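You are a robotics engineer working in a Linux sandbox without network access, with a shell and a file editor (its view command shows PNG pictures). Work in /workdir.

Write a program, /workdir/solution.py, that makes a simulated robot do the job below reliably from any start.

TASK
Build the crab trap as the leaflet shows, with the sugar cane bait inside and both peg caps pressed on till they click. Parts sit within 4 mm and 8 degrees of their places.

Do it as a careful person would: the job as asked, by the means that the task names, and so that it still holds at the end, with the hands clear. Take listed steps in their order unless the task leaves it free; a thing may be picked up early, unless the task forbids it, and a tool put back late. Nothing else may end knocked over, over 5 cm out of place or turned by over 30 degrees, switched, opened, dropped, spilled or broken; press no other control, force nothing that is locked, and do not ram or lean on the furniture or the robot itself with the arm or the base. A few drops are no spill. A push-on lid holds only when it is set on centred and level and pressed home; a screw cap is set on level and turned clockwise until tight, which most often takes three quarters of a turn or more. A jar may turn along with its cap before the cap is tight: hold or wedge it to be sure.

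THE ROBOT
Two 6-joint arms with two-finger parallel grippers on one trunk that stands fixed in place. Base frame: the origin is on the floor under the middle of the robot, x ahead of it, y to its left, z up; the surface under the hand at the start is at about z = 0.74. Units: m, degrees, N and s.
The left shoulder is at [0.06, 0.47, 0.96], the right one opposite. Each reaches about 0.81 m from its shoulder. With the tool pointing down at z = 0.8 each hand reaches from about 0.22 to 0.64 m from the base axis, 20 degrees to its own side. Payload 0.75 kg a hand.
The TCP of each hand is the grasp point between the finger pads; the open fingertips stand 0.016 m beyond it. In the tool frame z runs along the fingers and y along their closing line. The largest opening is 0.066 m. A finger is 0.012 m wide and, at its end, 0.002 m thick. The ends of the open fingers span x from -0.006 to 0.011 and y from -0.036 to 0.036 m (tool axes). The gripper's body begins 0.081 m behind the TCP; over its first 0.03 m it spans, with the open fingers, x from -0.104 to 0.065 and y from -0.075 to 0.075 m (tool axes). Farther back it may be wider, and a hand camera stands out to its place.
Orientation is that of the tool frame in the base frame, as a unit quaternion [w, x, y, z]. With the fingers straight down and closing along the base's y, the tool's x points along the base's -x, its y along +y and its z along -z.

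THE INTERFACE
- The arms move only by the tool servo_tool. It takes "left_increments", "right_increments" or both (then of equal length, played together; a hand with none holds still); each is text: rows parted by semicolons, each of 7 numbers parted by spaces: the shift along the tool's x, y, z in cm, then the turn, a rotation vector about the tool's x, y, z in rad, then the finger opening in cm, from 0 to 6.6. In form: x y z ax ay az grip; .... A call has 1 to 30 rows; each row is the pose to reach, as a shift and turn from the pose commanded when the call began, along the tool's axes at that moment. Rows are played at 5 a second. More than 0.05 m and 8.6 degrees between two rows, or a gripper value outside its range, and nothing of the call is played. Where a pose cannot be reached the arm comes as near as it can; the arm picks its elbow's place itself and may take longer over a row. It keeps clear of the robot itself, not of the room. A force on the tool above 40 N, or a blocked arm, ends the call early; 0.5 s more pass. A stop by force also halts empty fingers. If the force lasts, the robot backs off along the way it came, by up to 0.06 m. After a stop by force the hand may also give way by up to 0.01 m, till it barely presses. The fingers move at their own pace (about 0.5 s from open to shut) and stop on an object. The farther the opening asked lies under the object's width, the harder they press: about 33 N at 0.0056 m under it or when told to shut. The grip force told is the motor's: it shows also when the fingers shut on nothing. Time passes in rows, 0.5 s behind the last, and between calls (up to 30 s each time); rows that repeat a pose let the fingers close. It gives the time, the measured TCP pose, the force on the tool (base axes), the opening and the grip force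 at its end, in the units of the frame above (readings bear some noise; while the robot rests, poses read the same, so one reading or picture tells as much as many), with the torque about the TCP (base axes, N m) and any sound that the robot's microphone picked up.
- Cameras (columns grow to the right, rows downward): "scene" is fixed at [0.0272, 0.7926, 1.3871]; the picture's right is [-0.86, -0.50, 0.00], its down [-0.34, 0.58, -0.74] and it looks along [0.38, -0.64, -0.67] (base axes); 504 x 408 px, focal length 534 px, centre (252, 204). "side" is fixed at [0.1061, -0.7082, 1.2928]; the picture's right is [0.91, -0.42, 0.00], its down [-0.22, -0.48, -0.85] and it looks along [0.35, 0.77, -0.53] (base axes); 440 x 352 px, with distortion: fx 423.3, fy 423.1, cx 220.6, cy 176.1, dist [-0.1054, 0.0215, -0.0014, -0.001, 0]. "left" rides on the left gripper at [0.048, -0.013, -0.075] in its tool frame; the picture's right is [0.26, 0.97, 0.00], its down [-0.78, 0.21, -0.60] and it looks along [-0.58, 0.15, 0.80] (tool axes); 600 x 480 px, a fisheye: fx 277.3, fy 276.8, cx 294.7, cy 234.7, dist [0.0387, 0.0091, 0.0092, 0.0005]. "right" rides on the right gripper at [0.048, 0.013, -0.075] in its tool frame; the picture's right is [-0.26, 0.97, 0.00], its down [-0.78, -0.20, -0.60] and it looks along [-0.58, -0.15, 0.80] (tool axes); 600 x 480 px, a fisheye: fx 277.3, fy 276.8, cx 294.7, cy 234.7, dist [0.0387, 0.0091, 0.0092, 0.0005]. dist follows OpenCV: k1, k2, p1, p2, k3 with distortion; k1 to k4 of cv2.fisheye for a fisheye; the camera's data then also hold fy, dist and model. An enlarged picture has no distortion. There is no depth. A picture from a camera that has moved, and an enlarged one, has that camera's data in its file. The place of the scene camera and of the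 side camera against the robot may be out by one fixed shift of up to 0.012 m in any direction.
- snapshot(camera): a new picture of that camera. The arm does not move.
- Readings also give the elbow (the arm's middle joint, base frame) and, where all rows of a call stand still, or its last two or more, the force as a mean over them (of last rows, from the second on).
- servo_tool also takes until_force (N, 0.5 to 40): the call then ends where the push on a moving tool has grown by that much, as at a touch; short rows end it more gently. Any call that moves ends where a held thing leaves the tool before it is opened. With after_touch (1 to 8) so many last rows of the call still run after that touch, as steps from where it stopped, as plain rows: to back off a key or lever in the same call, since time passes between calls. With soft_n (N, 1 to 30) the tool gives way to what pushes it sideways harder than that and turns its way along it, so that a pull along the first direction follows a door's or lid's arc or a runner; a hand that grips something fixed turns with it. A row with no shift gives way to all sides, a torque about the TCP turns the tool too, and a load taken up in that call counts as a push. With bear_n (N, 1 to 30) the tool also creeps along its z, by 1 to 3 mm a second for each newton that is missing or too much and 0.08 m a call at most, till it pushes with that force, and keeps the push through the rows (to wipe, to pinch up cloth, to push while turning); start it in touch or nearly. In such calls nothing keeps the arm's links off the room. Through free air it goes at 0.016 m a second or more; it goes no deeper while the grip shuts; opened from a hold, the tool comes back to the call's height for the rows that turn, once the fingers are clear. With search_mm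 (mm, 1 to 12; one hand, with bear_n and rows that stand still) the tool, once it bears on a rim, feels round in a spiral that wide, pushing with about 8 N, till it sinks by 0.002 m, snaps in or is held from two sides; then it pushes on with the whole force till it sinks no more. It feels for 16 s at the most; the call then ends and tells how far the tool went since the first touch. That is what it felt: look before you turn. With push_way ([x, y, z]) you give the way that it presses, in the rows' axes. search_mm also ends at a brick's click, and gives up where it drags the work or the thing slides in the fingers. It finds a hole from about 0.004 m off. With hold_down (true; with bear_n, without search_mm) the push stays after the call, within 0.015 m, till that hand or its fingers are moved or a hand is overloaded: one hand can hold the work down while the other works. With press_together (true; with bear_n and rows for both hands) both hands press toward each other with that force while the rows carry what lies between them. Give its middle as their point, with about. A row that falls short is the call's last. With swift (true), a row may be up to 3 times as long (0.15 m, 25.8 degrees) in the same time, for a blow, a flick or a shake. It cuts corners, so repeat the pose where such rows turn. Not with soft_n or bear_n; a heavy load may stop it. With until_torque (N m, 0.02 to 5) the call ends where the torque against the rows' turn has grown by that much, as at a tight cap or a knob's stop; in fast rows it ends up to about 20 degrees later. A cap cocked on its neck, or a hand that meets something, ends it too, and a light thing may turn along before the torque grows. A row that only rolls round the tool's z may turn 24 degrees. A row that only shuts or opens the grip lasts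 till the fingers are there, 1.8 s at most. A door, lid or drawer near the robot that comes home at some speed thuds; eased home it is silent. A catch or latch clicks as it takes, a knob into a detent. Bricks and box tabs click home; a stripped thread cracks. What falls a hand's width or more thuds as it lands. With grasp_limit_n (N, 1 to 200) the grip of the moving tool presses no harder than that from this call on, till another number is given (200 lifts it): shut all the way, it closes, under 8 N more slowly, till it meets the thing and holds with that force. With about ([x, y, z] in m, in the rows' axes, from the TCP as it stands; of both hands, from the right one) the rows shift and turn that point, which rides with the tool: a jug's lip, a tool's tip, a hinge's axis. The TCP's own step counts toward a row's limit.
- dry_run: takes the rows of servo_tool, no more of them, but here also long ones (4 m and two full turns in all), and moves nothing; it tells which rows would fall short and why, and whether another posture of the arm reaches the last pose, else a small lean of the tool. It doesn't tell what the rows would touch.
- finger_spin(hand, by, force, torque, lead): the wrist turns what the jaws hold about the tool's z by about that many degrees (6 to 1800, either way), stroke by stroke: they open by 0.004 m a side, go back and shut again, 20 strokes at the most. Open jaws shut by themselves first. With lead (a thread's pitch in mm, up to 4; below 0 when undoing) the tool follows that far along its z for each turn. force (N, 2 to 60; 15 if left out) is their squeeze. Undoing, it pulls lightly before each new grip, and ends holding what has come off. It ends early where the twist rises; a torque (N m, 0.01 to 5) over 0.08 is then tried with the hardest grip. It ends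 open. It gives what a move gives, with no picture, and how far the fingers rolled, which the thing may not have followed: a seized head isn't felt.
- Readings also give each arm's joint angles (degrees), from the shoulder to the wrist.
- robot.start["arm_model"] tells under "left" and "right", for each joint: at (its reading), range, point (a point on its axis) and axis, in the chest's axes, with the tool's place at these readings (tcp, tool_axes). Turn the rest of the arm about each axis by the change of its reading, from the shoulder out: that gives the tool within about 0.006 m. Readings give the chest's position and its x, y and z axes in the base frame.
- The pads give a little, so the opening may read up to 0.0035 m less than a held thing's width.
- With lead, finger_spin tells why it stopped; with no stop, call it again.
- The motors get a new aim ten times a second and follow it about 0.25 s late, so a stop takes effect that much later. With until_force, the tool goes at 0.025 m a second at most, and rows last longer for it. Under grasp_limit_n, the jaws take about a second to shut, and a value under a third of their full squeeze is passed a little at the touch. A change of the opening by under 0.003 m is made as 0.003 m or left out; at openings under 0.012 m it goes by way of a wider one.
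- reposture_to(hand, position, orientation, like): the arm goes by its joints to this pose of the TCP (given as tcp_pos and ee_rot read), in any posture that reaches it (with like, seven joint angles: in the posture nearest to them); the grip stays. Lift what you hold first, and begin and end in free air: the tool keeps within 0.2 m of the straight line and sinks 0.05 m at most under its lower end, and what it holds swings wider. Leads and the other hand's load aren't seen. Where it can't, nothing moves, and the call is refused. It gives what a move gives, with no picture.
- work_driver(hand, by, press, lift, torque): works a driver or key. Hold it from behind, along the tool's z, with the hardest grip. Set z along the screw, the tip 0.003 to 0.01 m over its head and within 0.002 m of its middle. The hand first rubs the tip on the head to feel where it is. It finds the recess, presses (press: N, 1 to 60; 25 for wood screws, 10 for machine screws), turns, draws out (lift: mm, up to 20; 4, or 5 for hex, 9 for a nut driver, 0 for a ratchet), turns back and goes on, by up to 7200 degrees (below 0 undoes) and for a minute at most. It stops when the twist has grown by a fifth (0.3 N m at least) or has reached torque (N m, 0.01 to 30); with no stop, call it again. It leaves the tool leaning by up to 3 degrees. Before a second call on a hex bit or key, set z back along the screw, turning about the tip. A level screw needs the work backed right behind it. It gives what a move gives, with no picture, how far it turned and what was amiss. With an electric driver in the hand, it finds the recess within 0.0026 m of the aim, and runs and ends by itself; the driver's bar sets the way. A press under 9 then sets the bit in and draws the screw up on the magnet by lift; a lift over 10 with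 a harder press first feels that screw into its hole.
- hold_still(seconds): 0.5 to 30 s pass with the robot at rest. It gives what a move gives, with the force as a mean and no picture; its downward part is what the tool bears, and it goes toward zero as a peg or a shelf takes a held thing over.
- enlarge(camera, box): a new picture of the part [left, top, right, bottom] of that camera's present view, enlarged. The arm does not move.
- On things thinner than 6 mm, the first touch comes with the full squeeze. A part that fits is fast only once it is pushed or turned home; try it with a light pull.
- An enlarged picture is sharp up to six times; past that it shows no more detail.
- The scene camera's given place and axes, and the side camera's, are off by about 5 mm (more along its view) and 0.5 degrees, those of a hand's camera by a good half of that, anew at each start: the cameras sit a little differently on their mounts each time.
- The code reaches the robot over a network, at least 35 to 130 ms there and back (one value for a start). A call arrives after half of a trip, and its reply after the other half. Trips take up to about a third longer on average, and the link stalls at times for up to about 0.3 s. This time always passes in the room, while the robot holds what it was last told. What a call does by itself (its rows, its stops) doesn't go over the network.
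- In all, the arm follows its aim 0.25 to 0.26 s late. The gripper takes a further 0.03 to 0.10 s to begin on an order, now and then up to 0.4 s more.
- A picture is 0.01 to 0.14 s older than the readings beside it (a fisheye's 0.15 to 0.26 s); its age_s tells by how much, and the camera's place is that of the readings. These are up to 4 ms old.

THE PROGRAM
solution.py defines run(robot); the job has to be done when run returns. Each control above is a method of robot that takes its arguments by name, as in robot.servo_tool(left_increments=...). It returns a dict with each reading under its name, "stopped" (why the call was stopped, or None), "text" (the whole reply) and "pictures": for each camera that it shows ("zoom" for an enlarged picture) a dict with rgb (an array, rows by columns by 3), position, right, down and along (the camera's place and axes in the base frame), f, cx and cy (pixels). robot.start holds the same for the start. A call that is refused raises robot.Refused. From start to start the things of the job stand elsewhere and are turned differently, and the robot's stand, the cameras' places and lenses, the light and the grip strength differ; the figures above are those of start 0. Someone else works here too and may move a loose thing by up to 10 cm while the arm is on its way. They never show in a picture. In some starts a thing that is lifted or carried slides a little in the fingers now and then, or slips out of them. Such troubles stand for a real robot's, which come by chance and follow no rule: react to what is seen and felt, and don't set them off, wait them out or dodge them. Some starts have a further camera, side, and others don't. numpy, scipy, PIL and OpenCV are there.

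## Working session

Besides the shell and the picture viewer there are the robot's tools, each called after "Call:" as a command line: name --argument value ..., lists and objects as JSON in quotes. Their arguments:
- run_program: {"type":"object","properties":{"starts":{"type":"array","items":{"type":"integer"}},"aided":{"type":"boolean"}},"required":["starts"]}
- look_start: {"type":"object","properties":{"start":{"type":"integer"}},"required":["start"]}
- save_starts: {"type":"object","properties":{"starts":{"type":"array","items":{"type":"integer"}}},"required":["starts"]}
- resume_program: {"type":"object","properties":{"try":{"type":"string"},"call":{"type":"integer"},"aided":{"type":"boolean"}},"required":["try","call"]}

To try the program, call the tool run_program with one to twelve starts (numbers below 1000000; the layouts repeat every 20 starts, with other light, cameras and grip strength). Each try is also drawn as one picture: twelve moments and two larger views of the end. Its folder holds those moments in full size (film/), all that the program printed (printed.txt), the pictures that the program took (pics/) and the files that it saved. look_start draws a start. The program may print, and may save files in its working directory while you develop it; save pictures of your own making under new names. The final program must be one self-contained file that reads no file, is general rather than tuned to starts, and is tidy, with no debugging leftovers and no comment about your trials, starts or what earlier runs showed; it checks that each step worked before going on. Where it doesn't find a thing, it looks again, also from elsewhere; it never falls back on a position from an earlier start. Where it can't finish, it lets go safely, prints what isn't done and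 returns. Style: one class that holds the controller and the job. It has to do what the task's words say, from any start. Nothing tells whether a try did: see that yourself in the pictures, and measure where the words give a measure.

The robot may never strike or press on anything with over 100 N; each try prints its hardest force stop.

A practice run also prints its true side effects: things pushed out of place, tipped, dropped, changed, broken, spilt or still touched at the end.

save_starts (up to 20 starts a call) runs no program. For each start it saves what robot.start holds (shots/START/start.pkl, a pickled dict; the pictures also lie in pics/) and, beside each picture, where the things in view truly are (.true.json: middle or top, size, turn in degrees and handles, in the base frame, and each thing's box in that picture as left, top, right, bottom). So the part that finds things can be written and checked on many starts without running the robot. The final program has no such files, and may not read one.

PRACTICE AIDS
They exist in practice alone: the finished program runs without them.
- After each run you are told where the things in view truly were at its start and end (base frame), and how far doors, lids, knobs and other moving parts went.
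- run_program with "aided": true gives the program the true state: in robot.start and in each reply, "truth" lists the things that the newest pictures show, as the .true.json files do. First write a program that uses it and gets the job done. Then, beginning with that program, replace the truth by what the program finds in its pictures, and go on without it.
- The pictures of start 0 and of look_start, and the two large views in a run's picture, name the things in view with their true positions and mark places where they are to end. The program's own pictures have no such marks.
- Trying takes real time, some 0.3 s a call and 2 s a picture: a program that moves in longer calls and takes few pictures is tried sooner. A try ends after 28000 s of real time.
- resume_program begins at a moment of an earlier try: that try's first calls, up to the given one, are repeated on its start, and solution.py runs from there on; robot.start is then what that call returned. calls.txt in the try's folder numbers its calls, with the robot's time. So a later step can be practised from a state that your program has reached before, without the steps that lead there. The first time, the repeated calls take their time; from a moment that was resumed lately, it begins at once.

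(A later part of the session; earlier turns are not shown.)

```bash
cd /workdir; ls; ls src dev; wc -l src/*; ls runs | tail -30
```

```text
__pycache__
dev
pics
runs
shots
solution.py
src
start0
dev:
basic.py
basic2.py
c0.py
cad.py
data6.py
ed.py
finger.pkl
finger0.py
finger1.py
fit6.pkl
fit6.py
fr2.py
fric.py
geo.py
harness.py
jl.py
kin.py
kp.py
load.py
m1.py
m2.py
m3.py
m4.py
m5.py
m6.py
m7.py
m8.py
m9.py
mk.sh
mont.py
p.sh
parts.py
reach.py
replay.py
s.sh
showlog.py
smoke.py
sum.py
survey.py
t_bait.py
t_bevel.py
t_body.py
t_crop.py
t_find.py
t_find.sh
t_hit.py
t_near.py
t_paint.py
t_plan.py
t_plan.sh
t_stiff.py
t_track.py
t_wb.py
tmp.pkl
truth.py
world.py

src:
a_head.py
b_geom.py
c_vision.py
d_find.py
e_motion.py
f_plan.py
g_frame.py
h_hand.py
y_run.py
   328 src/a_head.py
   248 src/b_geom.py
   355 src/c_vision.py
   283 src/d_find.py
   192 src/e_motion.py
   192 src/f_plan.py
   188 src/g_frame.py
   354 src/h_hand.py
     3 src/y_run.py
  2143 total
018_start45
018_start46
018_start47
018_start48
018_start49
020_start0
020_start13
020_start2
020_start3
021_start1
021_start13
021_start3
021_start8
022_start1
022_start13
022_start3
022_start8
023_start3
024_start63
024_start64
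024_start65
024_start66
024_start67
024_start69
024_start70
024_start71
024_start72
024_start73
024_start74
024_start75
```

```bash
cd /workdir; cat src/a_head.py src/b_geom.py
```

```text
"""Builds the crab trap with two arms, guided by the hand cameras.

Lengths are in mm and angles in degrees unless said otherwise. Poses are 4x4
matrices. Every thing has a measured shape whose edges are fitted to the
pictures; one Kalman filter holds the things' poses together with the errors of
the arms' joints and camera mounts.
"""
import contextlib
import itertools
from types import SimpleNamespace

import cv2
import numpy as np
from scipy.sparse import csr_matrix
from scipy.sparse.csgraph import dijkstra
from scipy.spatial.transform import Rotation

HANDS = ("left", "right")
TABLE = 740.0
DOWN = np.diag([-1.0, 1.0, -1.0, 1.0])


def shift(x=0.0, y=0.0, z=0.0):
    """Pure translation."""
    pose = np.eye(4)
    pose[:3, 3] = x, y, z
    return pose


def turn(axis, angle):
    """Rotation about the x, y or z axis; an array of angles gives an array of poses."""
    angle = np.radians(angle)
    i, j = {"x": (1, 2), "y": (2, 0), "z": (0, 1)}[axis]
    pose = np.tile(np.eye(4), np.shape(angle) + (1, 1))
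    pose[..., i, i] = pose[..., j, j] = np.cos(angle)
    pose[..., j, i] = np.sin(angle)
    pose[..., i, j] = -np.sin(angle)
    return pose


def inverse(pose):
    return np.linalg.inv(pose)


def apply(pose, points):
    """Points carried by a pose, or by each of an array of poses."""
    points = np.asarray(points, float)
    if points.ndim == 1:
        return pose[..., :3, :3] @ points + pose[..., :3, 3]
    return points @ np.swapaxes(pose[..., :3, :3], -1, -2) + pose[..., None, :3, 3]


def twisted(pose, twist):
    """The pose shifted by twist[:3] and turned about its origin by twist[3:] (rad)."""
    result = pose.copy()
    result[:3, :3] = Rotation.from_rotvec(twist[3:]).as_matrix() @ pose[:3, :3]
    result[:3, 3] += twist[:3]
    return result


def difference(goal, pose):
    """The twist that takes pose to goal."""
    rotation = Rotation.from_matrix(goal[:3, :3] @ pose[:3, :3].T)
    return np.r_[goal[:3, 3] - pose[:3, 3], rotation.as_rotvec()]


def heading(pose):
    return np.degrees(np.arctan2(pose[1, 0], pose[0, 0]))


def level(pose, height):
    """The pose stood upright at this height."""
    return shift(*pose[:2, 3], height) @ turn("z", heading(pose))


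def lies(pose):
    return pose[..., 2, 2] < 0.5


def length(vectors):
    return np.linalg.norm(vectors, axis=-1)


def unit(vectors):
    return vectors / (length(vectors)[..., None] + 1e-12)


def both_sides(boxes):
    """The boxes and their mirror images in y."""
    return [box for x0, x1, y0, y1, z0, z1 in boxes
            for box in ((x0, x1, y0, y1, z0, z1), (x0, x1, -y1, -y0, z0, z1))]


def holed_bar(x0, x1, half_width, z0, z1, holes):
    """Boxes of a bar along x with square holes, each given as (x, half its width)."""
    boxes = []
    for x, half in holes:
        boxes.append((x0, x - half, -half_width, half_width, z0, z1))
        boxes += both_sides([(x - half, x + half, half, half_width, z0, z1)])
        x0 = x + half
    return boxes + [(x0, x1, -half_width, half_width, z0, z1)]


def grooved_posts(end, top):
    """Boxes of the frame's two posts at its +x or -x end."""
    plan = ((107.7, 124.4, 42.6, 59.2), (100.5, 107.7, 51.9, 59.2),
            (117.1, 124.4, 35.4, 42.6), (100.5, 107.7, 35.4, 42.6))
    return both_sides([(*sorted((end * x0, end * x1)), y0, y1, 15, top)
                       for x0, x1, y0, y1 in plan])


# Shapes stand on z = 0. Boxes are (x0, x1, y0, y1, z0, z1), turned pieces are
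# (x, y, profile of (radius, z)) and the rims of round holes (x, y, radius, z).
PEGS = ((-112.4, 47.2), (-112.4, -47.2))
SHAPES = {
    "frame": dict(
        paint="dark wood",
        boxes=[(-125, 125, -60, 60, 0, 15)] + grooved_posts(1, 132) + grooved_posts(-1, 91.2),
        turned=[(x, y, ((4, 91.2), (4, 112.8), (3.2, 114))) for x, y in PEGS]
        + [(-64, 0, ((2.3, 15), (2.3, 35)))]),
    "bait": dict(paint="cane", turned=[(0, 0, ((12, 0), (12, 40)))]),
    "board": dict(paint="wood", bevel=1.2, boxes=[(-106.5, 106.5, -4, 4, 0, 75)]),
    "grille": dict(
        paint="pale wood", bevel=0.6,
        boxes=[(-30.7, 30.7, -4, 4, 0, 12.5), (-30.7, 30.7, -4, 4, 62.5, 75),
               (-41.5, -30.7, -4, 4, 0, 75), (30.7, 41.5, -4, 4, 0, 75)]),
    "roof": dict(
        paint="wood", trim="pale wood",
        boxes=[(-111.5, 111.5, -60, 60, 0, 9.6)]
        + holed_bar(-76.5, 98.6, 14, 9.6, 26, ((-48.5, 6.4), (13.5, 5.9))),
        holes=[(-99, y, 4.7, 9.6) for _, y in PEGS]),
    "cap": dict(
        paint="dark wood", turned=[(0, 0, ((10.4, 0), (10.4, 16.5), (7.5, 18.8), (0.5, 20)))]),
    "door": dict(
        paint="red", bevel=0.6,
        boxes=[(-41.5, 41.5, -4, 4, 0, 126), (-41.5, -7.3, -4, 4, 126, 140),
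               (7.3, 41.5, -4, 4, 126, 140)]),
    "rest": dict(
        paint="blue",
        boxes=[(-5.4, 5.4, -5.4, 5.4, 0, 20), (-8.8, 8.8, -14, 14, 20, 45.3)]
        + both_sides([(-8.8, 8.8, 7.1, 14, 45.3, 63)])),
    "lever": dict(
        paint="green", bevel=0.3,
        boxes=[(-84, 104.5, -6, 6, 0, 12), (-47.3, -41.9, -11, 11, 0, 12),
               (-20.1, -14.7, -11, 11, 0, 12)],
        turned=[(-93, 0, ((11.4, 0), (11.4, 12)))],
        holes=[(-93, 0, 6.2, 12)]),
    "stick": dict(
        paint="white",
        turned=[(0, 0, ((4.6, 0), (4.6, 100))), (0, 0, ((11.1, 100), (11.1, 115.5), (8, 119)))]),
    "tray": dict(
        paint="pale wood",
        boxes=[(-168, 82, -22, 78, 0, 8), (22, 32, 41, 73, 8, 18), (-108, -98, 41, 73, 8, 18)]
        + holed_bar(-68, 17, 14, 8, 32, ((-51.4, 6.2), (0, 5.3)))),
    "rack": dict(
        paint="pale wood", bevel=0.7,
        boxes=[(-115, 115, -85, 85, 0, 8), (-100, 100, 4.6, 14.7, 8, 25.5),
               (-100, 100, -14.7, -4.6, 8, 25.5)]
        + both_sides([(-100, 100, 47.3, 57.4, 8, 25.5), (-100, 100, 66.6, 76.7, 8, 25.5)])),
}
SHAPES["stocked rack"] = dict(
    paint="pale wood", trim="wood", bevel=1.0,
    boxes=SHAPES["rack"]["boxes"][:1] + [(-106.5, 106.5, y - 4, y + 4, 8, 83) for y in (-62, 0)])
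ROUND = ("bait", "cap", "stick")
SMALL = ("bait", "cap", "rest")
PLATES = ("board", "grille", "door")
STANDS = ("tray", "rack")
RACK_SLOTS = (-62, 0, 62)
# The turns about its own upright that leave a part looking the same.
ALIKE = {**dict.fromkeys(SHAPES, (0,)), **dict.fromkeys(PLATES + ("rest",), (0, 180)),
         **dict.fromkeys(ROUND, range(0, 360, 15))}

# The leaflet's steps, and each part's seats in the frame.
STEPS = ("bait", "board", "board", "grille", "roof", "cap", "cap", "door", "rest", "lever", "stick")
KIT = ("tray", "frame", "roof", "rack", "board", "board", "door", "grille", "lever", "stick",
       "rest", "bait", "cap", "cap")
SEATS = {
    "bait": [shift(-64, 0, 15)],
    "board": [shift(0, y, 15) for _, y in PEGS],
    "grille": [shift(-112.4, 0, 15) @ turn("z", 90)],
    "roof": [shift(-13.4, 0, 91.2)],
    "cap": [shift(x, y, 100.8) for x, y in PEGS],
    "door": [shift(112.4, 0, 15) @ turn("z", 90)],
    "rest": [shift(0, 0, 97.2)],
    "lever": [shift(31, 0, 142.5)],
    "stick": [shift(-62, 0, 55)],
}


def new_gate(rim, sways, x=0.0, pivot=None, host=None):
    """A narrow place on a part's way in, in the frame or in a host that is fitted to it.

    The part meets it with its point at x, at the height rim above the seat. It is felt for by
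    these sways, which turn the part about its point at pivot where that is already held.
    """
    return SimpleNamespace(rim=rim, sways=sways, x=x, pivot=pivot, host=host)


def zigzag(across, along):
    """Sways to and fro across a slot, which spread out along it."""
    spread = np.repeat((0, 0, 0.5, -0.5, 1, -1, 0.7, -0.7), 2)
    return np.outer((-1) ** np.arange(16), across) + np.outer(spread, along)


def star(radius):
    """Sways that pass near the middle from all sides."""
    angle = np.radians(np.arange(18) * 160)
    return np.c_[np.cos(angle), np.sin(angle)] * np.linspace(0.4, 1, 18)[:, None] * radius


GATES = {
    "bait": [new_gate(22, star(4))],
    "board": [new_gate(117, zigzag((0, 3), (0, 0)), 106.5),
              new_gate(76.2, zigzag((0, 3), (0, 0)), -106.5, pivot=106.5)],
    "grille": [new_gate(99, zigzag((0, 1), (0, 1))), new_gate(76.2, zigzag((3, 0), (0, 1.5)))],
    "roof": [new_gate(22.8, star(4.5), -99)],
    "cap": [new_gate(13.2, star(4))],
    "door": [new_gate(117, zigzag((3, 0), (0, 2)))],
    "rest": [new_gate(20, star(4), host="roof")],
    "lever": [new_gate(17.7, zigzag((0, 1), (1.5, 0)), -31, host="rest")],
    "stick": [new_gate(99.5, star(0), host="lever"), new_gate(62.2, star(1.5), host="roof")],
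}
# The gates on a part's way back to where it stood: into the rack, the tray's hole or onto a top.
OPEN_GATE = new_gate(5, ())
HOME_GATES = {"stick": new_gate(24, star(2)),
              **dict.fromkeys(PLATES, new_gate(17.5, zigzag((0, 3), (0, 0))))}
# Shifts along the frame on the way in, as (heights, shifts): they keep a part's end off the posts.
DETOURS = {"board": ((60, 70, 99, 108), (0, 1.5, 1.5, -2.5)), "roof": ((32, 40), (0, -4))}

# How a part is gripped: its width between the pads and the places (x, y, z) of the grip.
GRIPS = {
    "frame": (24, [(x, y, z) for x, z in ((112.4, 116), (-112.4, 75)) for _, y in PEGS]),
    "bait": (24, [(0, 0, 30)]),
    "board": (8, [(x, 0, 58) for x in (-62, -45, -25, 0, 25, 45, 62)]),
    "grille": (8, [(x, 0, 65) for x in (-30, -15, 0, 15, 30)]),
    "roof": (28, [(0, 0, 20.5)]),
    "cap": (21, [(0, 0, 12.5)]),
    "door": (8, [(x, 0, z) for x in (-25, 0, 25) for z in (114, 100)]),
    "rest": (28, [(0, 0, 46)]),
    "lever": (12, [(x, 0, z) for x in (8, 25) for z in (11, 12.5)]),
    "stick": (22, [(0, 0, 108)]),
}
# Where there is no other way, the hand may lean over a pad to take a part.
LEANS = {**dict.fromkeys(("grille", "door"), range(-24, 25, 8)),
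         **dict.fromkeys(("rest", "lever"), range(-20, 21, 4))}
PAD = np.array([3.0, 0.0, 8.0])
CAMERA = np.array([48.0, 0.0, -75.0])

# The hand as balls (x, y, z, radius) in tool axes; a finger's y counts from its pad.
FINGER_BALLS = np.array([
    (0.5, 2, 13, 3), (6, 2, 13, 3), (-2, 5, 2, 5), (7, 5, 2, 5), (-4, 9, -12, 8), (7, 9, -12, 8),
    (-9, 13, -30, 10), (9, 13, -30, 10), (-17, 16, -50, 11), (0, 16, -50, 11), (17, 16, -50, 11),
    (-12, 16, -68, 10), (10, 16, -68, 10)])
BODY_BALLS = np.array(
    [(x, y, -88, 16) for x in (-18, 10) for y in (-62, -31, 0, 31, 62)]
    + [(x, y, z, r) for x, z, r in ((55, -84, 13), (-94, -116, 20), (-72, -124, 20))
       for y in (-11, 11)]
    + [(35, 0, -90, 12), (-8, 0, -125, 36), (-5, 0, -165, 34), (0, 0, -200, 36)])

# What to keep off, in the tray's axes: the leaflets on their stands at the back of the bench,
# each a slab from (y, z) to (y, z) between two x, and the neighbours' work at both ends.
LEAFLETS = (((243, 0), (435, 265), -190, 230), ((245, 265), (437, 0), 234, 660),
            ((260, 0), (295, 195), 277, 610), ((245, 265), (437, 0), -620, -194),
            ((260, 0), (295, 195), -570, -230))
NEIGHBOURS = ((-700, -240, -12, 205, 0, 36), (-700, -310, -35, 250, 0, 70),
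              (760, 1200, -100, 400, 0, 250), (234, 660, 243, 440, 0, 4))
OVERHANG = 25
BENCH = (-350, 690, -105 - OVERHANG, 243)
MAP_CELL = 2.0
SPOT_SPINS = range(0, 360, 30)
# Looks at the bench, as (x, y, distance, tilt) in the tray's axes. Until the tray is seen they
# are aimed at the bench in front of the left arm.
LOOKOUTS = ((-30, 60, 440, 15), (230, 60, 440, 15), (490, 130, 400, 15), (-150, 0, 380, 0),
            (100, 0, 380, 0), (350, 0, 380, 0), (-130, 150, 340, 10), (120, 150, 340, 10),
            (350, 150, 340, 10), (560, 60, 360, 10), (280, 100, 400, 35), (0, 60, 400, 35))
FIRST_GLANCE = shift(320, 280, TABLE) @ turn("z", -90)
PLATFORM = SimpleNamespace(boxes=np.array([(-300, 172, -900, 900, 0, 833)]), cylinders=())
TABLE_BOX = (172, 2000, -2000, 2000, 0, TABLE)
PLATFORM_GUARD = (0, 7, 0, 0, 0, 7)  # The arms keep this far off the robot by themselves.

JOINT_RANGE = np.array([(-175, 175), (-104, 70), (2, 178), (-175, 175), (-105, 126), (-175, 175)])
SHOULDERS = {"left": np.array([60.0, 470.0, 960.0]), "right": np.array([60.0, -470.0, 960.0])}
JOINT_STIFFNESS = np.array([300, 300, 300, 60, 60, 60])  # N m / rad
UPPER_ARM, FOREARM, WRIST_TO_TCP = (60.0, 0.0, 300.0), 300.0, 199.7


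def joint_frames(hand, q):
    """Frames of the six joints and of the tool for joint angles q[..., 6]."""
    q = np.moveaxis(np.asarray(q, float), -1, 0)
    links = (shift(*SHOULDERS[hand]), shift(), shift(*UPPER_ARM), shift(z=FOREARM), shift(), shift())
    frames = [np.eye(4)]
    for link, axis, angle in zip(links, "zyyzyz", q):
        frames.append(frames[-1] @ link @ turn(axis, angle))
    return frames[1:] + [frames[-1] @ shift(z=WRIST_TO_TCP)]


def tool_pose(hand, q):
    return joint_frames(hand, q)[-1]


def jacobian(hand, q, point):
    """How a point on the tool shifts and turns with each joint."""
    frames = np.array(joint_frames(hand, q))
    axes = frames[range(6), :3, (2, 1, 1, 2, 1, 2)]
    return np.c_[np.cross(axes, point - frames[:6, :3, 3]), axes].T


def joint_angles(hand, pose):
    """Elbow-up joint angles for tool poses, NaN where there are none."""
    x, y, z = np.moveaxis(apply(pose, (0, 0, -WRIST_TO_TCP)) - SHOULDERS[hand], -1, 0)
    upper, crank = np.hypot(UPPER_ARM[0], UPPER_ARM[2]), np.arctan2(UPPER_ARM[0], UPPER_ARM[2])
    cosine = (x * x + y * y + z * z - upper ** 2 - FOREARM ** 2) / (2 * upper * FOREARM)
    bend = np.arccos(np.where(abs(cosine) < 1, cosine, np.nan))
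    lean = np.arctan2(np.hypot(x, y), z) - np.arctan2(FOREARM * np.sin(bend),
                                                      upper + FOREARM * np.cos(bend))
    waist, shoulder, elbow = np.degrees([np.arctan2(y, x), lean - crank, bend + crank])
    wrist = np.swapaxes(turn("z", waist) @ turn("y", shoulder + elbow), -1, -2) @ pose
    roll, pitch, spin = np.degrees([np.arctan2(wrist[..., 1, 2], wrist[..., 0, 2]),
                                    np.arccos(np.clip(wrist[..., 2, 2], -1, 1)),
                                    np.arctan2(wrist[..., 2, 1], -wrist[..., 2, 0])])
    return np.stack([waist, shoulder, elbow, roll, pitch, spin], -1)


def reachable(q):
    """Whether joint angles keep clear of the limits, a straight elbow and a straight wrist."""
    inside = ((q > JOINT_RANGE[:, 0] + 8) & (q < JOINT_RANGE[:, 1] - 8)).all(-1)
    return inside & (q[..., 2] > 27) & (q[..., 4] > 15) & (abs(q[..., 3]) < 80)

# The fingers as the hand camera sees them (y counts from the pad): straight edges, by which
# the camera's mount is calibrated, and convex pieces that cover them.
FINGER_EDGES = np.array([
    (7.96, 0, 16.12, -0.75, -0.09, 15.99), (-1.02, -0.13, 16.09, -10.51, 2.55, -10.26),
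    (-10.52, 2.55, -10.25, -24.44, 6.42, -49.26), (2.66, 1.72, -1.22, -16.55, 6.97, -54.53),
    (2.34, 1.63, -0.57, 10.39, 5.97, -41.93), (8.7, -0.28, 17.17, 18.01, 5.34, -32.85),
    (8.47, 1.71, 17.06, 18.6, 22.9, -32.65), (-17.45, 6.97, -55.74, 10.96, 7.47, -55.62)])
FINGER_PIECES = (
    [(8.5, 0, 16.5), (-1.2, 0, 16.5), (8.5, 2, 16.5), (-1, 2, 16), (18.5, 5.5, -35),
     (19, 24, -33), (-27, 6.5, -55), (-20, 24, -55)],
    [(x, y, z) for x, z in ((18, -35), (24, -41), (26.5, -45), (27.3, -49), (26, -54), (20, -59),
                            (-26, -58)) for y in (6.5, 26)],
    [(x, y, z) for x in (-20, 20) for y in (7.5, 26.5) for z in (-55, -76)])

# Colours as (lowest hue, highest hue, lowest saturation, highest saturation, lowest value).
PAINTS = {
    "dark wood": (6, 32, 0.33, 1.1, 0.05), "wood": (12, 34, 0.3, 1.1, 0.1),
    "pale wood": (29, 56, 0.19, 1.1, 0.12), "red": (-12, 18, 0.26, 1.1, 0.15),
    "cane": (46, 82, 0.22, 1.1, 0.12), "green": (90, 165, 0.27, 1.1, 0.08),
    "blue": (185, 235, 0.32, 1.1, 0.08), "white": (-180, 360, -1, 0.17, 0.4),
}


def corners(box):
    return np.array(list(itertools.product(*np.reshape(box, (3, 2)))), float)


def box_edges(box, step):
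    """Points along a box's twelve edges, and the axis that each runs along."""
    points, axes = [], []
    for axis in range(3):
        spans = [box[2 * i:2 * i + 2] for i in range(3)]
        low, high = spans[axis]
        count = max(1, round((high - low) / step))
        spans[axis] = low + (high - low) * (np.arange(count) + 0.5) / count
        points += itertools.product(*spans)
        axes += [axis] * (4 * count)
    return np.array(points, float), np.array(axes)


def circle(x, y, radius, z, count):
    """Points on a level circle, and its directions there."""
    angle = np.arange(count) * 2 * np.pi / count
    cos, sin = np.cos(angle), np.sin(angle)
    return np.c_[x + radius * cos, y + radius * sin, np.full(count, z)], np.c_[-sin, cos, 0 * cos]


def build_shape(paint, trim=None, boxes=(), turned=(), holes=(), bevel=0.0):
    """Samples a shape's edges, its turned faces and points just inside and outside it.

    An edge sample is a point, the edge's direction and the normals of the two faces there.
    The paint is that of the first piece, the trim that of the others where it differs.
    """
    boxes = np.array(boxes, float).reshape(-1, 6)
    edges, inner, faces, cylinders = [], [], [], []
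    for box in boxes:
        points, axes = box_edges(box, 2.0)
        along, u, v = (np.eye(3)[(axes + i) % 3] for i in range(3))
        quarters = np.array([(1, 1), (1, -1), (-1, -1), (-1, 1)])
        around = np.stack([points + 0.2 * (a * u + b * v) + 0.013 * along
                           for a, b in quarters])[:, :, None]
        solid = ((around > boxes[:, 0::2]) & (around < boxes[:, 1::2])).all(-1).any(-1)
        out = -quarters[solid.argmax(0)] * (solid.sum(0) == 1)[:, None]
        edges.append(np.c_[points, along, out[:, :1] * u, out[:, 1:] * v][solid.sum(0) % 2 == 1])
        inner.append(box_edges(box + np.tile([2, -2], 3), 8.0)[0])
    for x, y, profile in turned:
        normals = [(0, -1), *unit(np.diff(profile, axis=0))[:, ::-1] * (1, -1), (0, 1)]
        for (r, z), below, above in zip(profile, normals, normals[1:]):
            ring, along = circle(x, y, r, z, max(1, round(np.pi * r)))
            outward = np.cross(along, (0, 0, 1))
            edges.append(np.hstack([ring, along] + [outward * radial + (0, 0, upward)
                                                    for radial, upward in (below, above)]))
        for (r0, z0), (r1, z1) in zip(profile, profile[1:]):
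            cylinders.append((x, y, min(r0, r1), z0, z1))
            slope = np.array([r1 - r0, z1 - z0])
            count = max(1, round(length(slope) / 2))
            for r, z in (r0, z0) + np.outer((np.arange(count) + 0.5) / count, slope):
                faces.append((x, y, r, z, *unit(slope)))
                inner.append(circle(x, y, max(r - 2, 0), z, 5)[0])
    edges += [np.pad(np.hstack(circle(*hole, round(np.pi * hole[2]))), ((0, 0), (0, 6)))
              for hole in holes]
    edges = np.vstack(edges)
    edges = edges[np.unique(np.round(edges[:, :3] + 0.21 * edges[:, 3:6]), axis=0, return_index=True)[1]]
    coats = [list(PAINTS).index(trim if trim and i else paint) for i in range(len(inner))]
    inner = np.vstack([np.c_[points, np.full(len(points), coat)]
                       for points, coat in zip(inner, coats)])
    order = np.random.default_rng(0).permutation
    inner = order(inner)[:70]
    bounds = np.array(list(boxes) + [(x - r, x + r, y - r, y + r, z0, z1)
                                     for x, y, r, z0, z1 in cylinders])
    low, high = bounds[:, 0::2].min(0), bounds[:, 1::2].max(0)
    balls = np.vstack([box_edges(box, 30.0)[0] for box in bounds] + list(map(corners, bounds)))
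    return SimpleNamespace(
        bevel=bevel, boxes=boxes, cylinders=cylinders, faces=np.array(faces).reshape(-1, 6),
        edges=order(edges), inner=inner[:, :3], coats=inner[:, 3].astype(int), paint=coats[0],
        outer=order(box_edges(np.c_[low - 5, high + 5].ravel(), 10.0)[0])[:32],
        bounds=bounds, middle=(low + high) / 2, size=high - low,
        lying=shift(z=high[0]) @ turn("y", 90) @ shift(z=-high[2] / 2),
        reversed=shift(z=high[2]) @ turn("x", 180),
        balls=np.pad(balls, ((0, 0), (0, 1))))


def contour(shape, eye):
    """Points and directions along which the turned faces pass out of sight of the eye."""
    x, y, radius, z, run, rise = shape.faces.T
    dx, dy = eye[0] - x, eye[1] - y
    cosine = (radius + run / rise * (eye[2] - z)) / (np.hypot(dx, dy) + 1e-9)
    found = []
    for side in (1, -1):
        angle = np.arctan2(dy, dx) + side * np.arccos(np.clip(cosine, -1, 1))
        cos, sin = np.cos(angle), np.sin(angle)
        found.append(np.c_[x + radius * cos, y + radius * sin, z,
                           run * cos, run * sin, rise][abs(cosine) < 1])
    return np.pad(np.vstack(found), ((0, 0), (0, 6)))


def silhouette(shape, eye):
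    """Samples of the edges at which the shape passes out of sight of the eye."""
    edges = np.vstack([shape.edges, contour(shape, eye)])
    sight = eye - edges[:, :3]
    return edges[(sight * edges[:, 6:9]).sum(1) * (sight * edges[:, 9:]).sum(1) <= 0]


def rounded(edges, bevel, eye):
    """Where the eye sees edge samples, given that the edges are rounded off."""
    points, along, first, second = np.split(edges, 4, axis=1)
    corner, grazing = first + second, unit(np.cross(along, eye - points))
    return points + bevel * (grazing * np.sign((grazing * corner).sum(1))[:, None] - corner)


def hidden(shape, points, eye):
    """Which of the points the shape hides from the eye; all in the shape's axes."""
    skin = 0.15
    ray = eye - points
    ray[abs(ray) < 1e-9] = 1e-9
    first = (shape.boxes[:, 0::2] + skin - points[:, None]) / ray[:, None]
    second = (shape.boxes[:, 1::2] - skin - points[:, None]) / ray[:, None]
    enter, leave = np.minimum(first, second).max(2), np.maximum(first, second).min(2)
    result = ((leave > np.maximum(enter, 0)) & (enter < 1)).any(1)
    square = (ray[:, :2] ** 2).sum(1)
    for x, y, radius, z0, z1 in shape.cylinders:
        offset = points[:, :2] - (x, y)
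        middle = -(offset * ray[:, :2]).sum(1) / square
        half = np.sqrt(np.maximum(
            middle ** 2 - ((offset ** 2).sum(1) - (radius - skin) ** 2) / square, 0))
        ends = (np.array([[z0 + skin], [z1 - skin]]) - points[:, 2]) / ray[:, 2]
        enter = np.maximum(middle - half, ends.min(0))
        result |= (np.minimum(middle + half, ends.max(0)) > np.maximum(enter, 0)) & (enter < 1)
    return result


def clearance(poses, balls, obstacles):
    """For each pose, the smallest gap between its balls and obstacles, each (pose, boxes)."""
    centres = apply(poses, balls[:, :3])
    gaps = np.full(len(poses), 60.0)
    for pose, boxes in obstacles:
        local = apply(inverse(pose), centres)
        outside = np.maximum(boxes[:, 0::2].min(0) - local, local - boxes[:, 1::2].max(0))
        rows, columns = np.nonzero(outside.max(-1) - balls[:, 3] < gaps[:, None])
        near = local[rows, columns, None]
        beyond = np.maximum(boxes[:, 0::2] - near, near - boxes[:, 1::2])
        distance = length(np.maximum(beyond, 0)) + np.minimum(beyond.max(-1), 0)
        np.minimum.at(gaps, rows, distance.min(-1) - balls[columns, 3])
    return gaps


def hand_balls(opening):
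    finger = FINGER_BALLS + (0, opening / 2, 0, 0)
    return np.vstack([finger, finger * (1, -1, 1, 1), BODY_BALLS])


def between(first, last, count):
    """Evenly spaced poses from first to last, both included."""
    twist = difference(last, first)
    return np.array([twisted(first, share * twist) for share in np.linspace(0, 1, count)])


def project(view, points):
    """Pixels of points given in the fisheye camera's axes."""
    radius = np.hypot(points[..., 0], points[..., 1]) + 1e-9
    angle = np.arctan2(radius, points[..., 2])
    bent = angle * np.polyval(view.lens, angle * angle)
    return points[..., :2] * (bent / radius)[..., None] * view.focal + view.centre


def pixel_values(image, pixels, *layers):
    """Nearest pixels of an image whose border holds the value for what lies outside."""
    columns = np.clip(pixels[..., 0] + 0.5, 0, image.shape[1] - 1).astype(int)
    rows = np.clip(pixels[..., 1] + 0.5, 0, image.shape[0] - 1).astype(int)
    return image[(rows, columns, *layers)]


def edge_offsets(view, pixels, normals, width):
    """How far along their normals the picture's edges lie from the pixels, with weights."""
    reach = np.ceil(2.5 * width) + 1.5
    steps = np.arange(-reach, reach + 0.1, 0.5)
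    across = pixels[:, None] + steps[:, None] * normals[:, None]
    along = normals[:, None, ::-1] * (1, -1)
    profile = np.mean([cv2.remap(view.image, (across + k * along).astype(np.float32), None,
                                 cv2.INTER_LINEAR, borderMode=cv2.BORDER_REPLICATE)
                       for k in range(-2, 3)], axis=0)
    slope = length(profile[:, 4:] - profile[:, :-4])
    before, here, after = slope[:, :-2], slope[:, 1:-1], slope[:, 2:]
    peak = (here >= before) & (here > after)
    place = steps[3:-3] + peak * 0.25 * (before - after) / np.minimum(before - 2 * here + after, -1e-6)
    faint = 7 + 0.1 * profile[:, 3:-3].mean(2)
    support = peak * here ** 2 / (here ** 2 + faint ** 2) * np.exp(-0.5 * (place / width) ** 2)
    total = support.sum(1)
    return (support * place).sum(1) / (total + 1e-9), total / (total + 0.2)


def edge_map(view, blur):
    """Edge strength above its surroundings, blurred, for each of eight directions."""
    if not view.edges:
        gx, gy = (cv2.Sobel(view.image, cv2.CV_32F, *order) / 4 for order in ((1, 0), (0, 1)))
        xx, xy, yy = (gx * gx).sum(2), (gx * gy).sum(2), (gy * gy).sum(2)
        faint = 10 + 0.12 * view.image.mean(2)
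        layers = []
        for angle in np.arange(8) * np.pi / 8:
            cos, sin = float(np.cos(angle)), float(np.sin(angle))
            square = np.maximum(cos * cos * xx + 2 * cos * sin * xy + sin * sin * yy, 0)
            layers.append((square / (xx + yy + 1e-3)) ** 4 * square / (square + faint ** 2))
        view.edges[0] = np.dstack(layers) * view.clear[..., None]
    if blur not in view.edges:
        near = cv2.GaussianBlur(view.edges[0], (0, 0), blur)
        view.edges[blur] = (near - cv2.blur(near, (round(8 * blur) + 9,) * 2)) * view.clear[..., None]
    return view.edges[blur]


def paint_map(view):
    """How well each pixel has each of the colours, from 0 to 1.

    The cane's cut end takes on the tint of any shade, and is told as a small bright spot.
    """
    hue, saturation, value = cv2.split(cv2.cvtColor(view.image / 255, cv2.COLOR_RGB2HSV))
    hue, saturation = np.where(hue > 300, hue - 360, hue), saturation * value / (value + 0.16)
    margins = np.dstack([
        np.minimum.reduce([(hue - low) / 6, (high - hue) / 6, (saturation - pale) / 0.1,
                           (rich - saturation) / 0.1, (value / dark - 1) * 2])
        for low, high, pale, rich, dark in PAINTS.values()])
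    ground = 0.01 + np.maximum(*(cv2.morphologyEx(value, cv2.MORPH_OPEN, np.ones(line, np.uint8))
                                 for line in ((1, 49), (49, 1))))
    cut_end = np.minimum.reduce([(hue - 33) / 6, (170 - hue) / 6, (value / ground - 1.15) / 0.2])
    cane = margins[..., list(PAINTS).index("cane")]
    np.maximum(cane, np.minimum(cut_end, 0.3), out=cane)
    return np.where(view.clear[..., None], np.clip(margins + 0.5, 0, 1), 0.3)
```

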